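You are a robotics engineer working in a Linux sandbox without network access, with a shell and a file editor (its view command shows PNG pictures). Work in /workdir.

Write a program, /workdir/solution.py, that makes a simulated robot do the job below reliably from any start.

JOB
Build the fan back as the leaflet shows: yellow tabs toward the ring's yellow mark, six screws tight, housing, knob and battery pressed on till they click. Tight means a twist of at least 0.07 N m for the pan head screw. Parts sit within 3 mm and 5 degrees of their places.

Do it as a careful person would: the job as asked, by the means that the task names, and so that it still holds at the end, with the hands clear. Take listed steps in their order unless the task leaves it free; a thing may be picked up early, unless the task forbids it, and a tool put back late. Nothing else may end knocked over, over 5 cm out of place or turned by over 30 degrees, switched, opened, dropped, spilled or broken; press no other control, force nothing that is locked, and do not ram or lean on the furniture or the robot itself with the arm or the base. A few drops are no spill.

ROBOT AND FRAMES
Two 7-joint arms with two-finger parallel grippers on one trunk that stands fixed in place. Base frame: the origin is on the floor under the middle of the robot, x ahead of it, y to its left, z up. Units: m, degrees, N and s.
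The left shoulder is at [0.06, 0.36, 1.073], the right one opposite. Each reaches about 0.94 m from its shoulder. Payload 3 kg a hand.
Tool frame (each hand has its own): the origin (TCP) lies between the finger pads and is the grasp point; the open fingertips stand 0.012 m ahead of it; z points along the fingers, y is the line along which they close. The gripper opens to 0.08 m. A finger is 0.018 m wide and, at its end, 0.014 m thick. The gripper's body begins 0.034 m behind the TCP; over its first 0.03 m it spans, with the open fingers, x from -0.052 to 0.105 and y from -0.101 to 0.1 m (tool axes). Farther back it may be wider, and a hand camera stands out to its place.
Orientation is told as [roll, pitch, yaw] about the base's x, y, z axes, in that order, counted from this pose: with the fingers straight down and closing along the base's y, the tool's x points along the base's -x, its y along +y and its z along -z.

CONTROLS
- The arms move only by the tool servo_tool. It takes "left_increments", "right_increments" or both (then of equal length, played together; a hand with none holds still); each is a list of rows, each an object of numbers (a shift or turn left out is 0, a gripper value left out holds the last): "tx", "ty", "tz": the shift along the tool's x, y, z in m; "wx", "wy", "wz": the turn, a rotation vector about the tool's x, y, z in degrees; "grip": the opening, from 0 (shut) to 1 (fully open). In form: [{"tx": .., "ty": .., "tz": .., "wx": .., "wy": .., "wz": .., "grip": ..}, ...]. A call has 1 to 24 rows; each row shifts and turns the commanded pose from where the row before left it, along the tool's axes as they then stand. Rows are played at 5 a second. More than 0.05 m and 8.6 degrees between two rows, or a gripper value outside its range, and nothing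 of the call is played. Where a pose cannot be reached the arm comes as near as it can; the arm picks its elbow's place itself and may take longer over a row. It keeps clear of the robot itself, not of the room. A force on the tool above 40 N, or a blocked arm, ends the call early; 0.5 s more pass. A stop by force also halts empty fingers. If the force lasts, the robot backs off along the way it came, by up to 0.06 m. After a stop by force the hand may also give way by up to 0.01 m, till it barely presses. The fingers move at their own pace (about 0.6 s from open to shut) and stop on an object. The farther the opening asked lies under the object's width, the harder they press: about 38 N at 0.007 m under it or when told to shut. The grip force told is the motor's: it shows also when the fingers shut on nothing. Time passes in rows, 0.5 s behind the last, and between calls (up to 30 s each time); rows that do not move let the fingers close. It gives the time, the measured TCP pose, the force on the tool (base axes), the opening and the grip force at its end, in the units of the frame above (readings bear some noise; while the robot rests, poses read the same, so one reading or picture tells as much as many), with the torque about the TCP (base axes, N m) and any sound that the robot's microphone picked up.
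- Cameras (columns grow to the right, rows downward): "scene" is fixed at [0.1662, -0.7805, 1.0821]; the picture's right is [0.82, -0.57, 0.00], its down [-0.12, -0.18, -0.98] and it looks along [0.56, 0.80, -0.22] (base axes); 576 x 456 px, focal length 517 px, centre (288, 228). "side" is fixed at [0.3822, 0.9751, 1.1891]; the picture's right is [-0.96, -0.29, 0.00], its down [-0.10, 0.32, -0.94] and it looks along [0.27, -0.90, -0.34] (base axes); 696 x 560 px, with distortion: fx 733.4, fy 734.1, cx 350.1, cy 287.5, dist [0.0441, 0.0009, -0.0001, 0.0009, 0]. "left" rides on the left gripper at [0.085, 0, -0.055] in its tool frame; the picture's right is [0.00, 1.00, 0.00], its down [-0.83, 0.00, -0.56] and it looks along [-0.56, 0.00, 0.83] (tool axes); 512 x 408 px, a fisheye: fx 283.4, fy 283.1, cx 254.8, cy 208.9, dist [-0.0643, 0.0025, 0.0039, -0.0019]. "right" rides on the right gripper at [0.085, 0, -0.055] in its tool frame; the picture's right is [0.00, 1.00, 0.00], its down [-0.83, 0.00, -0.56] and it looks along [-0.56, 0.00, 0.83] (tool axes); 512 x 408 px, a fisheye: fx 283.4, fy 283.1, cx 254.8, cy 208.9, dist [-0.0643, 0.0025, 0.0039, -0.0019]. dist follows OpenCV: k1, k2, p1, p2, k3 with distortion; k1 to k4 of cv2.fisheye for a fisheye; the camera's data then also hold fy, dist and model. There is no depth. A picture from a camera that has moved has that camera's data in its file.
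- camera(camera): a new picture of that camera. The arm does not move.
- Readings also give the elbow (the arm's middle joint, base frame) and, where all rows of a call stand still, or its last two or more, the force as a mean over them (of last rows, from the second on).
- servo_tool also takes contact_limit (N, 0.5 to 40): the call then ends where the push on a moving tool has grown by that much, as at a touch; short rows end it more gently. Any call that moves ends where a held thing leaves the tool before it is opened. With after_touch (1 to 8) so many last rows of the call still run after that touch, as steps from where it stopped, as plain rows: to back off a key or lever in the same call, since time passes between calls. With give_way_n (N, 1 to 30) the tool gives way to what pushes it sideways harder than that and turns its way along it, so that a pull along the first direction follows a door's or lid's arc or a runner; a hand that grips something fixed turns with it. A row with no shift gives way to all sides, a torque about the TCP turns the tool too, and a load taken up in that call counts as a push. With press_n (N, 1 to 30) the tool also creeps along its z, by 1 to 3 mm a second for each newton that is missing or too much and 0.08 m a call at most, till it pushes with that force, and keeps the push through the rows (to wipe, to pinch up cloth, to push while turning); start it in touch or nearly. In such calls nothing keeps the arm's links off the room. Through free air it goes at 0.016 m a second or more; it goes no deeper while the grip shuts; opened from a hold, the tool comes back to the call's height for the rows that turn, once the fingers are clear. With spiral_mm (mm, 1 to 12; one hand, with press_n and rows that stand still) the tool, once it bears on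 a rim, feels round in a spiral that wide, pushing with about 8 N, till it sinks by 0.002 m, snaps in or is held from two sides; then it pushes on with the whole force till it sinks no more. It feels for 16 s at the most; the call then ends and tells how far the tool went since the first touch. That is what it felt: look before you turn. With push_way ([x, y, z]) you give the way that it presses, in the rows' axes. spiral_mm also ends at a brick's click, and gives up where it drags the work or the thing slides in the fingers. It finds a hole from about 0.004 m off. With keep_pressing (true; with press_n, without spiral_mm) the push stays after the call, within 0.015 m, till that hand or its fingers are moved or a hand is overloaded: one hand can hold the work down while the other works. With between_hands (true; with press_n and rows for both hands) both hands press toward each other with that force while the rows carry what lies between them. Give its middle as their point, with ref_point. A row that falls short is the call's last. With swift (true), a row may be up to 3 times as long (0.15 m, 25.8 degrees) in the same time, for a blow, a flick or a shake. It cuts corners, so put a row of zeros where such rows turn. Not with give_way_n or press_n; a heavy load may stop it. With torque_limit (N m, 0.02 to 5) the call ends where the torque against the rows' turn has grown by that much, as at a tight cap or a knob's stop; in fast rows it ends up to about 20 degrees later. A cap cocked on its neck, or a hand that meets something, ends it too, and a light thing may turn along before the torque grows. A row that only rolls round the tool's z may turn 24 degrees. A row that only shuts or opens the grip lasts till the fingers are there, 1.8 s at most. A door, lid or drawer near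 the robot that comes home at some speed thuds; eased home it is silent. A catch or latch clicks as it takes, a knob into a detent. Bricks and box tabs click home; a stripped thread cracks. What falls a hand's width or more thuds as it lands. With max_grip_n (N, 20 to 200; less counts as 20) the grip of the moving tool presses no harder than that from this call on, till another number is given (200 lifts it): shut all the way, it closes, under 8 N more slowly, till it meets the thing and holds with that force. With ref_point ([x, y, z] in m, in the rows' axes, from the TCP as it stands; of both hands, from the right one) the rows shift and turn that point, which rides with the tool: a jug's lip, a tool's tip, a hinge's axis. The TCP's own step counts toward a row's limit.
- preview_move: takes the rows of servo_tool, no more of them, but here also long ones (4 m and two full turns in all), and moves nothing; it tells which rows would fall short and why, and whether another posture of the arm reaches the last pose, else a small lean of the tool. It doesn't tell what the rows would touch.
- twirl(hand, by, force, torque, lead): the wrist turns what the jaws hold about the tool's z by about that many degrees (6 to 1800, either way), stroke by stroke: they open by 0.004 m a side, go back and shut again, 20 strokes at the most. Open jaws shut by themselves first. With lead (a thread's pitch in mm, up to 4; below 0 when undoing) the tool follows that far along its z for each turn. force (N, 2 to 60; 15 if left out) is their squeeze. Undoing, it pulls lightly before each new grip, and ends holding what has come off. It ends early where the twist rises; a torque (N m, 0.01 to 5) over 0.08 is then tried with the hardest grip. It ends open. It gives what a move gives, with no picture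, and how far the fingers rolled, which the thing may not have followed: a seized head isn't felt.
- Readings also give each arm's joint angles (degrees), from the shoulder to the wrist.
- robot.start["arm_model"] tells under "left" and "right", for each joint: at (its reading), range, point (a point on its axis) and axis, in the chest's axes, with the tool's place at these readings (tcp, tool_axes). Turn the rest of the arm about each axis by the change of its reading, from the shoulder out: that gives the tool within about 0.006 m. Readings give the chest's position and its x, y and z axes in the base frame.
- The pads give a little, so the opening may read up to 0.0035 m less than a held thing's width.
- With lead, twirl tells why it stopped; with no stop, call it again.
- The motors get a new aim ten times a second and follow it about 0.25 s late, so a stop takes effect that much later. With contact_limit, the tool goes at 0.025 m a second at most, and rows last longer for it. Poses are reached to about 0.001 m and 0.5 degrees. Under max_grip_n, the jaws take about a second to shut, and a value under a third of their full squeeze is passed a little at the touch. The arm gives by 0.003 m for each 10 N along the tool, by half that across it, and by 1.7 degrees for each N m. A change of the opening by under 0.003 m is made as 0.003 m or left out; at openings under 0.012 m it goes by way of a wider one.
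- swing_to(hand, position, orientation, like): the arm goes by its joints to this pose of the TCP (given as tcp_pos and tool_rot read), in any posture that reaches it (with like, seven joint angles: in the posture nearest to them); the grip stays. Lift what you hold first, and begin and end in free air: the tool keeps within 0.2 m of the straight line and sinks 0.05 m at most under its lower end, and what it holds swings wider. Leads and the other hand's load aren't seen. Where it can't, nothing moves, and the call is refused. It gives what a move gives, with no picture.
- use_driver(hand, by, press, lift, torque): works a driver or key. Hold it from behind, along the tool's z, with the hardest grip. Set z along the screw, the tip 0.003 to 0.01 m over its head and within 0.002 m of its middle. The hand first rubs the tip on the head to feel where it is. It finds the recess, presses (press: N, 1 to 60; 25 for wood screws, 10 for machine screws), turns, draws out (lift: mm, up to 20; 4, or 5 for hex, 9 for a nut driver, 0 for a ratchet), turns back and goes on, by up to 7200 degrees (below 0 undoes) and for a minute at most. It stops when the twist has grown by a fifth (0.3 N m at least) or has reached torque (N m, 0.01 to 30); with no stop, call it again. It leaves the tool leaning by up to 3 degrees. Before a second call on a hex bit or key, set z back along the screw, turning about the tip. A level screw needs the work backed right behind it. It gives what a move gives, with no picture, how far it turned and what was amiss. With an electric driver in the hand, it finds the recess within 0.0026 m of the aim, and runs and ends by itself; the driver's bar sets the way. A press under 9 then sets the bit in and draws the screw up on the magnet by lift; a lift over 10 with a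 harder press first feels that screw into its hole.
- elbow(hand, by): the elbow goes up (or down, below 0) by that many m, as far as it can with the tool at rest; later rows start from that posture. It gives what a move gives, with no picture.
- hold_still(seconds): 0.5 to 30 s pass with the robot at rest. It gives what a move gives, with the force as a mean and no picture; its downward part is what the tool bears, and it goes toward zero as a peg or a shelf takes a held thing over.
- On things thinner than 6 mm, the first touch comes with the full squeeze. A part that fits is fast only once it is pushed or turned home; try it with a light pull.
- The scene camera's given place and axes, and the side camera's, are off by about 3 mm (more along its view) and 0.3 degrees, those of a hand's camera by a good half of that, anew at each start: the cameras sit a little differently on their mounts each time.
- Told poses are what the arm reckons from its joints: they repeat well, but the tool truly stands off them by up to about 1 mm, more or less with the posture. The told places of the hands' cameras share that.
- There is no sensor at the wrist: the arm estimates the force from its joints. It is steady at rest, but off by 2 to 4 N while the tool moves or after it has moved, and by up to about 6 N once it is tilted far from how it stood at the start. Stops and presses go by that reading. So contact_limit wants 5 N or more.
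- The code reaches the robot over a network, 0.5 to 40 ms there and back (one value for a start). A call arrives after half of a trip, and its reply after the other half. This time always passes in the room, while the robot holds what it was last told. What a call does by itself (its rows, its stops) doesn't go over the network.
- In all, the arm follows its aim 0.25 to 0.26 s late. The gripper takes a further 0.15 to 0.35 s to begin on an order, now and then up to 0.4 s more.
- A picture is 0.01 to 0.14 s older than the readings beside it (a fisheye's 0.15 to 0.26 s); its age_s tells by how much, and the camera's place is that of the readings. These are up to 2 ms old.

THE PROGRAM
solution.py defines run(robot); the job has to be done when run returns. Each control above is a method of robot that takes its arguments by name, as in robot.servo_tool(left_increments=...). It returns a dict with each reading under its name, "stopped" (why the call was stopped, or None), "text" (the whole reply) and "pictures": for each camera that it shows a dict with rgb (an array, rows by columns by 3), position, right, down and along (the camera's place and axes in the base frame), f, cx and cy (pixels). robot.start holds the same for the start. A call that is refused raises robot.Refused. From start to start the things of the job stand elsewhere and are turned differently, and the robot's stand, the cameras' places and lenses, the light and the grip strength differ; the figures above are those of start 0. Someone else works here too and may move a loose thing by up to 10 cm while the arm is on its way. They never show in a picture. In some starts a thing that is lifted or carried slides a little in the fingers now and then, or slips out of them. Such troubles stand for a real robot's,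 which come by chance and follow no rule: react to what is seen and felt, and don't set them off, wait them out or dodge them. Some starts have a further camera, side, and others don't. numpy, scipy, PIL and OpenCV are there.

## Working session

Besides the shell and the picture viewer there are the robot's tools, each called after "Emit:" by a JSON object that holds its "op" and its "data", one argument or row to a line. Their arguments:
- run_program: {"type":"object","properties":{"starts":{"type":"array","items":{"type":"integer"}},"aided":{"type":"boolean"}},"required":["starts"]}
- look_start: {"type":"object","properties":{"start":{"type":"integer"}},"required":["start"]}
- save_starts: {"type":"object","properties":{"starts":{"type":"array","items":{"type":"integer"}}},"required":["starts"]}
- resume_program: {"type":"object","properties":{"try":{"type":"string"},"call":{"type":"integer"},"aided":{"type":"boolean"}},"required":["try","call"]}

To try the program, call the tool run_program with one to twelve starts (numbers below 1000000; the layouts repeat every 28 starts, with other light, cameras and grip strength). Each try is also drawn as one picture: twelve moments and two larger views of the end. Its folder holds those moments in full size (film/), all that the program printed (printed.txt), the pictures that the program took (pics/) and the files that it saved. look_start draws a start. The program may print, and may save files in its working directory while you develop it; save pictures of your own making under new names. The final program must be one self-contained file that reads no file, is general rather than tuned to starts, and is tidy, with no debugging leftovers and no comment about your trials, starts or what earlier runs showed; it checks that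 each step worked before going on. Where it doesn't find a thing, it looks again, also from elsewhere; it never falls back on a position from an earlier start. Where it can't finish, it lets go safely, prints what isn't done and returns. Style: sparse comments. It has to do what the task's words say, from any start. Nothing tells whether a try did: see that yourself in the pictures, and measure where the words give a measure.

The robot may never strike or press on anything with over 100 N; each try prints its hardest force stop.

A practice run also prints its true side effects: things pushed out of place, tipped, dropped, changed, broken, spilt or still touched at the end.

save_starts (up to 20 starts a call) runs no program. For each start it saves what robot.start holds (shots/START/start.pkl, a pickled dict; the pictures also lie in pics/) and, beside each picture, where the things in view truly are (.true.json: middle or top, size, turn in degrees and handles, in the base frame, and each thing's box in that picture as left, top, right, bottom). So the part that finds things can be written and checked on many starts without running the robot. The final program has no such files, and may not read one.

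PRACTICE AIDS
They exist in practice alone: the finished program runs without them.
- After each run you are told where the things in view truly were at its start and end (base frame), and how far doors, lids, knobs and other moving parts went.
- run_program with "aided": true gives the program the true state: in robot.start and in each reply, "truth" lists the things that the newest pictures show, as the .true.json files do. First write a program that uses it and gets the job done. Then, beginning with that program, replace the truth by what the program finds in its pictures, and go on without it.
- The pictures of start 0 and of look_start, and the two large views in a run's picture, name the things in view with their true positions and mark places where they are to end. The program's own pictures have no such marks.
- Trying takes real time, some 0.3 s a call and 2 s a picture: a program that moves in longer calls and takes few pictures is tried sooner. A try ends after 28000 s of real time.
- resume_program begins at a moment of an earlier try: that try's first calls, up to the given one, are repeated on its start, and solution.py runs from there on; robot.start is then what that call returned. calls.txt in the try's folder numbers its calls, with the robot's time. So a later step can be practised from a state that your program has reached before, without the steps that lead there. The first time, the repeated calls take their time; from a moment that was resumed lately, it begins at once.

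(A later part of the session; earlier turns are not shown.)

View /workdir/v/a.png

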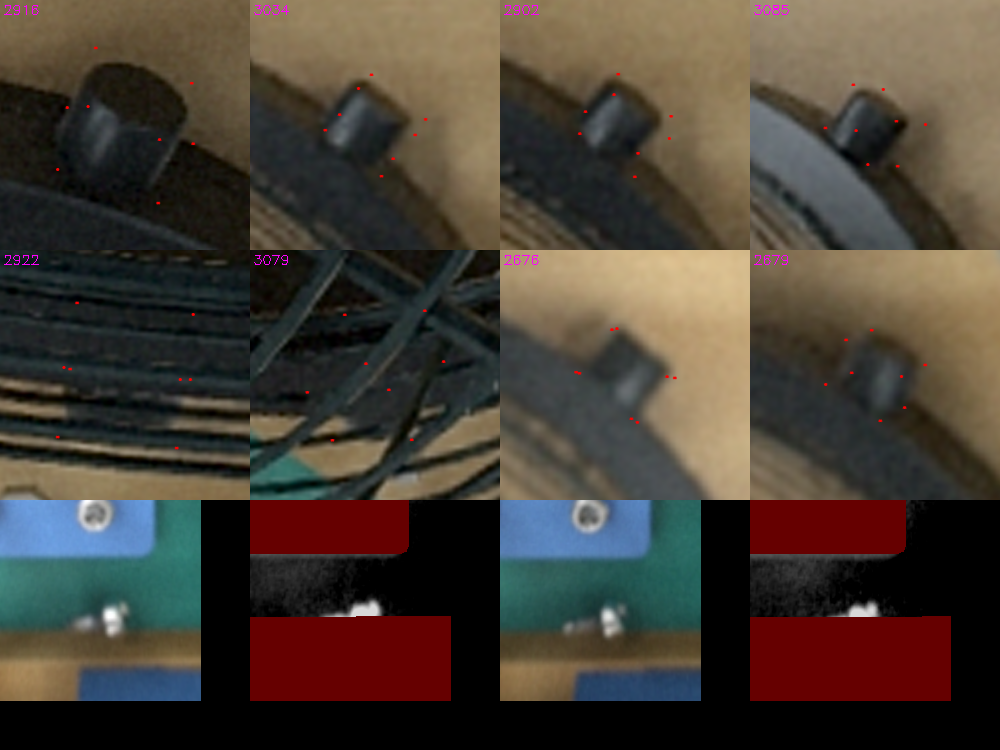

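```bash
cd /workdir && wc -l prog/*.py && cat prog/e_work.py
```

```text
   358 prog/a_geom.py
    66 prog/b_view.py
   398 prog/b_wsight.py
   198 prog/c_arm.py
   243 prog/d_plan.py
   378 prog/e_work.py
   579 prog/f_job.py
    96 prog/z_dev.py
  2316 total


PARKING = {'left': pose((0.32, 0.58, 1.15), tool_axes(0)), 'right': pose((0.32, -0.58, 1.15), tool_axes(0))}
ABOUT_BAR = flat((-0.022, 0, 0), 180)

# Rounds of pictures: the hand, its camera's x and y from the middle of the search, the tool's yaw and pitch.
RING_SEARCH = [
    [('left', -0.08, 0.2, 0, 10), ('right', -0.08, -0.2, 0, 10), ('right', 0.05, -0.1, 90, 25)],
    [('right', -0.15, -0.4, 0, 15), ('right', 0.2, -0.3, 120, 25),
     ('left', -0.15, 0.4, 0, 15), ('left', 0.2, 0.2, -120, 25)],
]
PART_SEARCH = [
    [('left', -0.05, 0.3, 0, 20), ('left', 0.1, 0.4, -110, 20), ('right', -0.2, -0.4, 0, 15),
     ('right', -0.2, -0.1, 0, 15), ('right', 0, -0.45, 80, 15), ('right', 0, -0.15, 90, 25),
     ('right', 0.15, -0.05, 180, 30), ('right', 0.15, -0.25, 170, 30)],
    [('right', 0.2, -0.5, 130, 25), ('right', 0.02, -0.32, 180, 30), ('right', -0.15, -0.25, 90, 30),
     ('right', -0.1, -0.52, 45, 25), ('right', -0.05, 0, 0, 30), ('left', -0.2, 0.15, 0, 25),
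     ('left', 0.15, 0.2, -170, 30)],
]


class Workplace:
    """What is where, and how the hands get about."""

    def __init__(self, robot):
        self.link = Link(robot)
        self.hands = {side: Hand(self.link, side) for side in PARKING}
        self.hand = self.hands['right']
        self.things = {kind: Thing(kind) for kind in ('jig', 'ring', 'block', 'stand', 'driver', *PARTS)}
        self.screws = []
        self.floor = self.foreign = self.handled = None
        self.random = np.random.default_rng(0)

    def __getitem__(self, name):
        return self.things[name]

    def all_but(self, *these):
        return [thing for thing in (*self.things.values(), *self.screws) if not any(map(thing.rides_on, these))]

    def load(self):
        return next((thing for thing in self.all_but() if thing.carrier is self.hand), None)

    def loose_screws(self):
        return [screw for screw in self.screws if screw.carrier is None]

    def loose_parts(self):
        return [self[name] for name in PARTS if self[name].carrier is None]

    # Moving

    def use(self, hand):
        for other in self.hands.values():
            if other is not hand:
                self.park(other)
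        self.hand = hand

    def nearest_hand(self, point):
        """Calls on the hand that is nearest to the point, and tells an easy pose for it there."""
        self.use(min(self.hands.values(), key=lambda hand: length(hand.chain.shoulder - point)))
        return pose(point, tool_axes(self.hand.chain.bearing(pose(point)), -15))

    def park(self, hand):
        if apart(hand.aim, PARKING[hand.side]) > 0.02:
            self.hand = hand
            self.travel(PARKING[hand.side])

    def travel(self, goal):
        hand, others = self.hand, self.all_but(self.hand)
        held = [apply(inverse(hand.pose) @ thing.pose, shape_points(thing.kind)) + (0, 0, sag)
                for thing in self.all_but() if thing not in others for sag in (0, 0.01)]
        points = np.vstack([HAND_POINTS, finger_points(hand.width), *held])
        route = Relief(others, BENCH + 0.037).route(hand, goal, points)
        note('route', route, goal)
        try:
            hand.follow(route[0][0])
            for tool, joints in route[1:]:
                hand.swing(tool, joints)
            hand.follow(goal, pace=0.018)
        except Setback as setback:
< truncated lines 157-195 >
...ear[:3, 3], turned) for turned in axes])
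        eyes = apply(tools, LENS[:3, 3])
        tools[:, 2, 3] += np.maximum(point[2] + height - eyes[:, 2], 0.035 if load else 0.05)
        extra = np.repeat((0, 0.05, 0.11, 0.18), len(tools))
        tools, relief = shifted(np.tile(tools, (4, 1, 1)), np.outer(extra, UP)), Relief(self.all_but(hand))
        sight = point + (apply(tools, LENS[:3, 3]) - point)[:, None] * np.linspace(0.06, 0.9, 30)[:, None]
        costs = np.minimum(relief.rate(hand, tools, hand.width if load else 0.08), 40) / 2
        costs += angle_between(tools, near) / 45 + 8 * (relief.gaps(sight)[1] < 0) + 50 * extra
        self.travel(tools[costs.argmin()])
        if load is None:
            hand.open_wide()
        return hand.picture()

    def observe(self, thing, near):
        """Looks at a thing and corrects its pose; tells whether it is still about where it was."""
        corners = apply(thing.pose, shape_points(thing.kind))
        top = np.append(corners.mean(0)[:2], corners[:, 2].max())
        return self.update(thing, self.look(top, near, 0.13 + radius_of(thing.solids) * 0.6))

    def update(self, thing, view):
        """Corrects a thing's pose from the view; tells whether it was seen."""
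        others = [other for other in self.all_but() if other is not thing]
        if thing.kind == 'screw':
            support = self.support_of(thing)
            if support is self['block']:
                self.update(support, view)
            frame, score = fit_screw(view, apply(thing.pose, (0, 0, 0.012)), support,
                                     [other for other in others if other is not support], thing.attitude)
            seen = score > 0.7
            if seen:
                thing.carrier = self['block'] if attitude('screw', frame) == 'standing screw' else None
        else:
            guesses = [thing.pose] + [thing.pose @ ABOUT_BAR] * (thing.kind == 'handle' and not thing.fallen)
            frame, score = max((fit(thing.solids, guess, [view], sliding(0.005, 4 * (thing.kind != 'knob')), others)
                                for guess in guesses), key=lambda result: result[1])
            seen = score > 0.42
            if seen and thing.kind == 'battery' and thing.carrier is None and label_is_reversed(view, frame):
                frame = frame @ flat((0, 0, 0), 180)
        note('update', thing, view, frame, score, others)
        if seen:
            thing.put(frame, thing.carrier)
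        return seen

    def sight_load(self, view):
        """Corrects the pose of the driver or the handle if it has clearly swung between the pads."""
        load = self.load()
        x, y = load.pose[:3, :2].T
        if load.kind == 'driver':
            motions = [(*x * .005, 0, 0, 0), (*y * .003, 0, 0, 0), (0, 0, 0, *y * 4), (0, 0, 0, *x)]
        else:
            motions = [(0, 0, 0, *y * 28), (*y * .004, 0, 0, 0), (*UP * .001, 0, 0, 0)]
        frame, score = fit(load.solids, load.pose, [view], motions, pivot=inverse(load.local)[:3, 3])
        swung = apart(frame, load.pose) > 0.011 if load.kind == 'driver' else angle_between(frame, load.pose) > 5
        note('held', load, view, frame, score, swung)
        if score > 0.42 and swung:
            load.put(frame, self.hand)

    def supports(self):
        """What a screw may lie on; None is the mat."""
        fan = [self['guard']] * (self['guard'].carrier is self['jig']) + [self['ring']]
        return [None, self['block'], self['jig'], *fan, self['stand']]

    def support_of(self, screw):
        height = apply(screw.pose, (0, 0, 0.013))[2] - 0.004
        return min(self.supports(), key=lambda support: abs(top_of(support) - height))

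    def locate(self, thing, views, centre, half, floor=BENCH):
        if thing.lost:
            thing.put(find(thing.kind.replace('stand', 'full stand'), views, centre, half, floor, self.all_but()))

    def find_ring(self, scatter):
        ring, jig, views = self['ring'], self['jig'], []
        for hand in self.hands.values():
            self.hand = hand
            hand.lift(max(BENCH + 0.33 - hand.aim[2, 3], 0))
            hand.open_wide()
            hand.lens_shift = hand.lens_shift + lens_shift(hand.picture())
            views.append(hand.picture())
        for stops in RING_SEARCH:
            views += self.tour((0.62, 0.05), stops, scatter)
            self.locate(ring, views, (0.62, 0.05), (0.45, 0.5), BENCH + 0.012)
            if not ring.lost:
                view = self.sight_ring()
                jig.put(at_height(ring.pose, BENCH))
                self.update(jig, view)
                return
        raise Setback('the ring is not to be seen')

    def sight_ring(self):
        view = self.overlook(self['ring'].place, 'left', -0.05, 0, 0, 10)
        self.update(self['ring'], view)
        return view

    def survey(self, scatter=0.0):
        """Finds anew everything that lies loose, and the first time also what stands fixed."""
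        if self['jig'].lost:
            self.find_ring(scatter)
        for part in self.loose_parts():
            part.put(NOWHERE)
        self.screws = [screw for screw in self.screws if screw.carrier]
        middle, views = self['jig'].place[:2], []
        left, right, whole = (middle + (0, 0.3), (0.35, 0.4)), (middle - (0, 0.3), (0.35, 0.35)), (middle, (0.35, 0.65))
        for again, stops in enumerate(PART_SEARCH):
            views += self.tour(middle, stops, scatter)
            for name in ('stand', 'block', *PARTS):
                self.locate(self[name], views, *(whole if again else left if name == 'guard' else right))
            if self['driver'].lost and not self['stand'].lost:
                self['driver'].put(self['stand'].pose @ DRIVER_SEAT)
            for part in self.loose_parts():
                if part.lost and again:
                    spots = stray_spots(part.kind, views, middle + (0.04, 0), (0.245, 0.56), self.all_but(part))
                    any(self.examine(part, spot, views) for spot in spots)
                elif part is self.handled and not part.lost:
                    self.examine(part, apply(part.pose, middle_of(part.kind)), views)
            missing = [thing.kind for thing in self.all_but() if thing.lost]
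            if not missing:
                self.map_floor(views)
                self.find_screws(views, *whole)
                if len(self.screws) == 6:
                    return
        if missing:
            raise Setback(f'not to be seen: {", ".join(missing)}')

    def examine(self, part, spot, views=()):
        """Looks from three sides at a part that may lie in any attitude; tells whether it was found."""
        bearing, close_ups = tool_angles(self.nearest_hand(spot))[2], []
        for yaw in (-80, 0, 80):
            near = pose(spot, tool_axes(bearing + yaw, 10))
            with suppress(NoRoom):
                close_ups.append(self.look(spot, near, 0.17 + radius_of(part.solids) / 2))
        if not close_ups:
            return False
        frame = find_stray(part.kind, list(views), close_ups, spot, self.all_but(part), self.random)
        note('examined', part, frame)
        if frame is not NOWHERE:
            part.put(frame)
        return frame is not NOWHERE

    def map_floor(self, views):
        if self.floor is None:
            self.floor = plane_points(self['jig'].place, (0.45, 0.7), 0.005, BENCH)
            self.foreign = off_mat(views, self.floor, self.all_but())
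            wedges = backdrop(self.floor, self.foreign, self['jig'].place[0] + 0.16)
            self.things['backdrop'] = Thing('backdrop', np.eye(4), wedges)

    def find_screws(self, views, centre, half):
        found = []
        for support in self.supports():
            others = [thing for thing in self.all_but() if thing is not support]
            region = (centre, half) if support is None else (support.place, (radius_of(support.solids),) * 2)
            if len(self.screws) + sum(score > 0.85 for _, score in found) < 6:
                found += [max((fit_screw(view, spot, support, others) for view in best_views(views, spot)),
                              key=lambda result: result[1], default=(None, 0))
                          for spot in screw_spots(views, *region, support, others)[:9]]
        found.sort(key=lambda result: -result[1])
        note('screws', found)
        for frame, score in found:
            if score > 0.6 and len(self.screws) < 6:
                screw = Thing('screw', frame)
                screw.put(frame, self['block'] if attitude('screw', frame) == 'standing screw' else None)
                sure = score > 0.87 and self.support_of(screw) in (None, self['block'])
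                with suppress(NoRoom):
                    if (sure or self.observe(screw, self.nearest_hand(screw.place))) and all(
                            length(apply(screw.pose - other.pose, (0, 0, 0.012))) > 0.005 for other in self.screws):
                        self.screws.append(screw)

    # Choosing grasps

    def plan(self, starts, goals, choices, relief):
        """For each start the cheapest way to take the thing from there to one of the goals."""
        best = [NO_PLAN] * len(starts)
        for hand in self.hands.values() if choices else ():
            leaving = relief.rate_grasps(hand, goals, choices, placing=True)
            usable = np.flatnonzero(np.isfinite(leaving.min(0)))
            if len(usable):
                costs = relief.rate_grasps(hand, starts, [choices[k] for k in usable])
                costs += [leaving[:, k].min() + choices[k].cost + 0.6 * (hand is not self.hand) for k in usable]
                for number, k in enumerate(costs.argmin(1)):
                    if costs[number, k] < best[number].cost:
                        goal = goals[leaving[:, usable[k]].argmin()]
                        best[number] = Plan(costs[number, k], hand, choices[usable[k]], goal)
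        return best

    def free_places(self, thing, relief):
        """For each of some free spots on the mat, the nearest and roomiest first, the poses the thing can rest in."""
        x, y = np.moveaxis(relief.cells(self.floor), -1, 0)
        room = ndimage.distance_transform_edt(relief.layers[0][x, y] < BENCH + 0.001) * 0.005
        room[ndimage.distance_transform_edt(~self.foreign) * 0.005 < max(radius_of(thing.solids), 0.035)] = 0
        costs = length(self.floor - (thing.place + self['block'].place) / 2) - 2.5 * np.minimum(room, 0.09)
        costs[room < radius_of(thing.solids) * 0.8 + 0.02] = np.inf
        for _ in range(30):
            if np.isfinite(costs.min()):
                spot = self.floor.reshape(-1, 3)[costs.argmin()]
                costs[length(self.floor - spot) < 0.04] = np.inf
                places = any_yaw(lying_screw(spot) if thing.kind == 'screw' else pose(spot), 30)
                places = places[relief.gaps(apply(places, shape_points(thing.kind)))[2] > -0.001]
                if len(places):
                    yield places

    def direct(self, thing, goals):
        return self.plan(thing.pose[None], goals, GRASPS.get(thing.attitude), Relief(self.all_but(thing)))[0]

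    def takings(self, thing, others):
        """The best few ways to take the thing in order to shift it. In a tight spot they are bred from near misses."""
        kind, relief, plans = thing.attitude, Relief(others), [NO_PLAN]
        for hand in sorted(self.hands.values(), key=lambda hand: length(hand.chain.shoulder - thing.place)):
            throws = self.random.uniform(-1, 1, (600, 12))
            for survivors in (0, 150, 100, 70, 50, 30, 15, 15):
                drawn = [(grasp, dice) for dice in throws if (grasp := rough_grasp(kind, dice))]
                if not drawn:
                    break
                tools, _, widths, openings, risks = map(np.array, zip(*(grasp for grasp, _ in drawn)))
                trial = hand, thing.pose @ tools, openings, widths[:, 0] + 0.004
                costs = relief.rate(*trial) + risks
                plans += [Plan(cost, hand, grasp, None) for cost, (grasp, _) in zip(costs, drawn)]
                plans = sorted(plans, key=lambda plan: plan.cost)[:8]
                if plans[0].cost < 2.5:
                    return plans
                costs = np.minimum(costs, 8 + risks + relief.misfit(*trial))
                parents = [drawn[k][1] for k in costs.argsort()[:survivors] if costs[k] < np.inf]
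                if parents:
                    throws = self.random.normal(self.random.choice(parents, 1500), 0.08 + survivors / 1200).clip(-1, 1)
                elif survivors:
                    break
                else:
                    throws = self.random.uniform(-1, 1, (6000, 12))
        return plans

    def blockers(self, thing):
        """The loose things that are in the way of a much easier grasp on the thing."""
        loose = [other for other in self.loose_parts() + self.loose_screws() if other is not thing]
        hemmed_in = self.takings(thing, self.all_but(thing))[0]
        freed = self.takings(thing, self.all_but(thing, *loose))[0] if hemmed_in.cost > 3.5 else hemmed_in
        if freed.cost + 2 >= hemmed_in.cost:
            return []
        costs = [Relief(others).rate(freed.hand, thing.pose[None] @ freed.grasp.before, freed.grasp.opening)[0]
                 for others in [[]] + [[other] for other in loose]]
        return [other for other, cost in zip(loose, costs[1:]) if cost > costs[0] + 1]

    def detour(self, thing, goals=None, later=()):
        """A plan to lay the thing where it can be taken again, for one of the goals and with the later things there."""
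        now, then = Relief(self.all_but(thing)), Relief([*self.all_but(thing), *later])
        takings = [plan for plan in self.takings(thing, self.all_but(thing)) if plan.cost < np.inf]
        best = NO_PLAN
        if thing.fallen:
            legs = [self.plan(thing.pose[None], places @ tipping(thing.attitude, grasp.after)[1], [grasp], now)[0]
                    for places in islice(self.free_places(thing, then), 6) for _, _, grasp, _ in takings[:4]]
            return min(legs, key=lambda leg: leg.cost, default=best)
        for number, places in enumerate(self.free_places(thing, then) if takings else ()):
            choices = GRASPS[attitude(thing.kind, places[0])]
            onward = [leg.cost for leg in self.plan(places, places if goals is None else goals, choices, then)]
            if thing.kind == 'screw':
                onward += ndimage.uniform_filter1d(np.minimum(onward, 7), 3, mode='wrap')
            for k in np.argsort(onward)[:3]:
                if onward[k] < best.cost:
                    leg = self.plan(thing.pose[None], places[k:k + 1], [plan.grasp for plan in takings], now)[0]
                    if leg.cost + onward[k] + number / 20 < best.cost:
                        best = leg._replace(cost=leg.cost + onward[k] + number / 20)
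            if best.cost < takings[0].cost + 1.5 + number / 4:
                break
        return best
```

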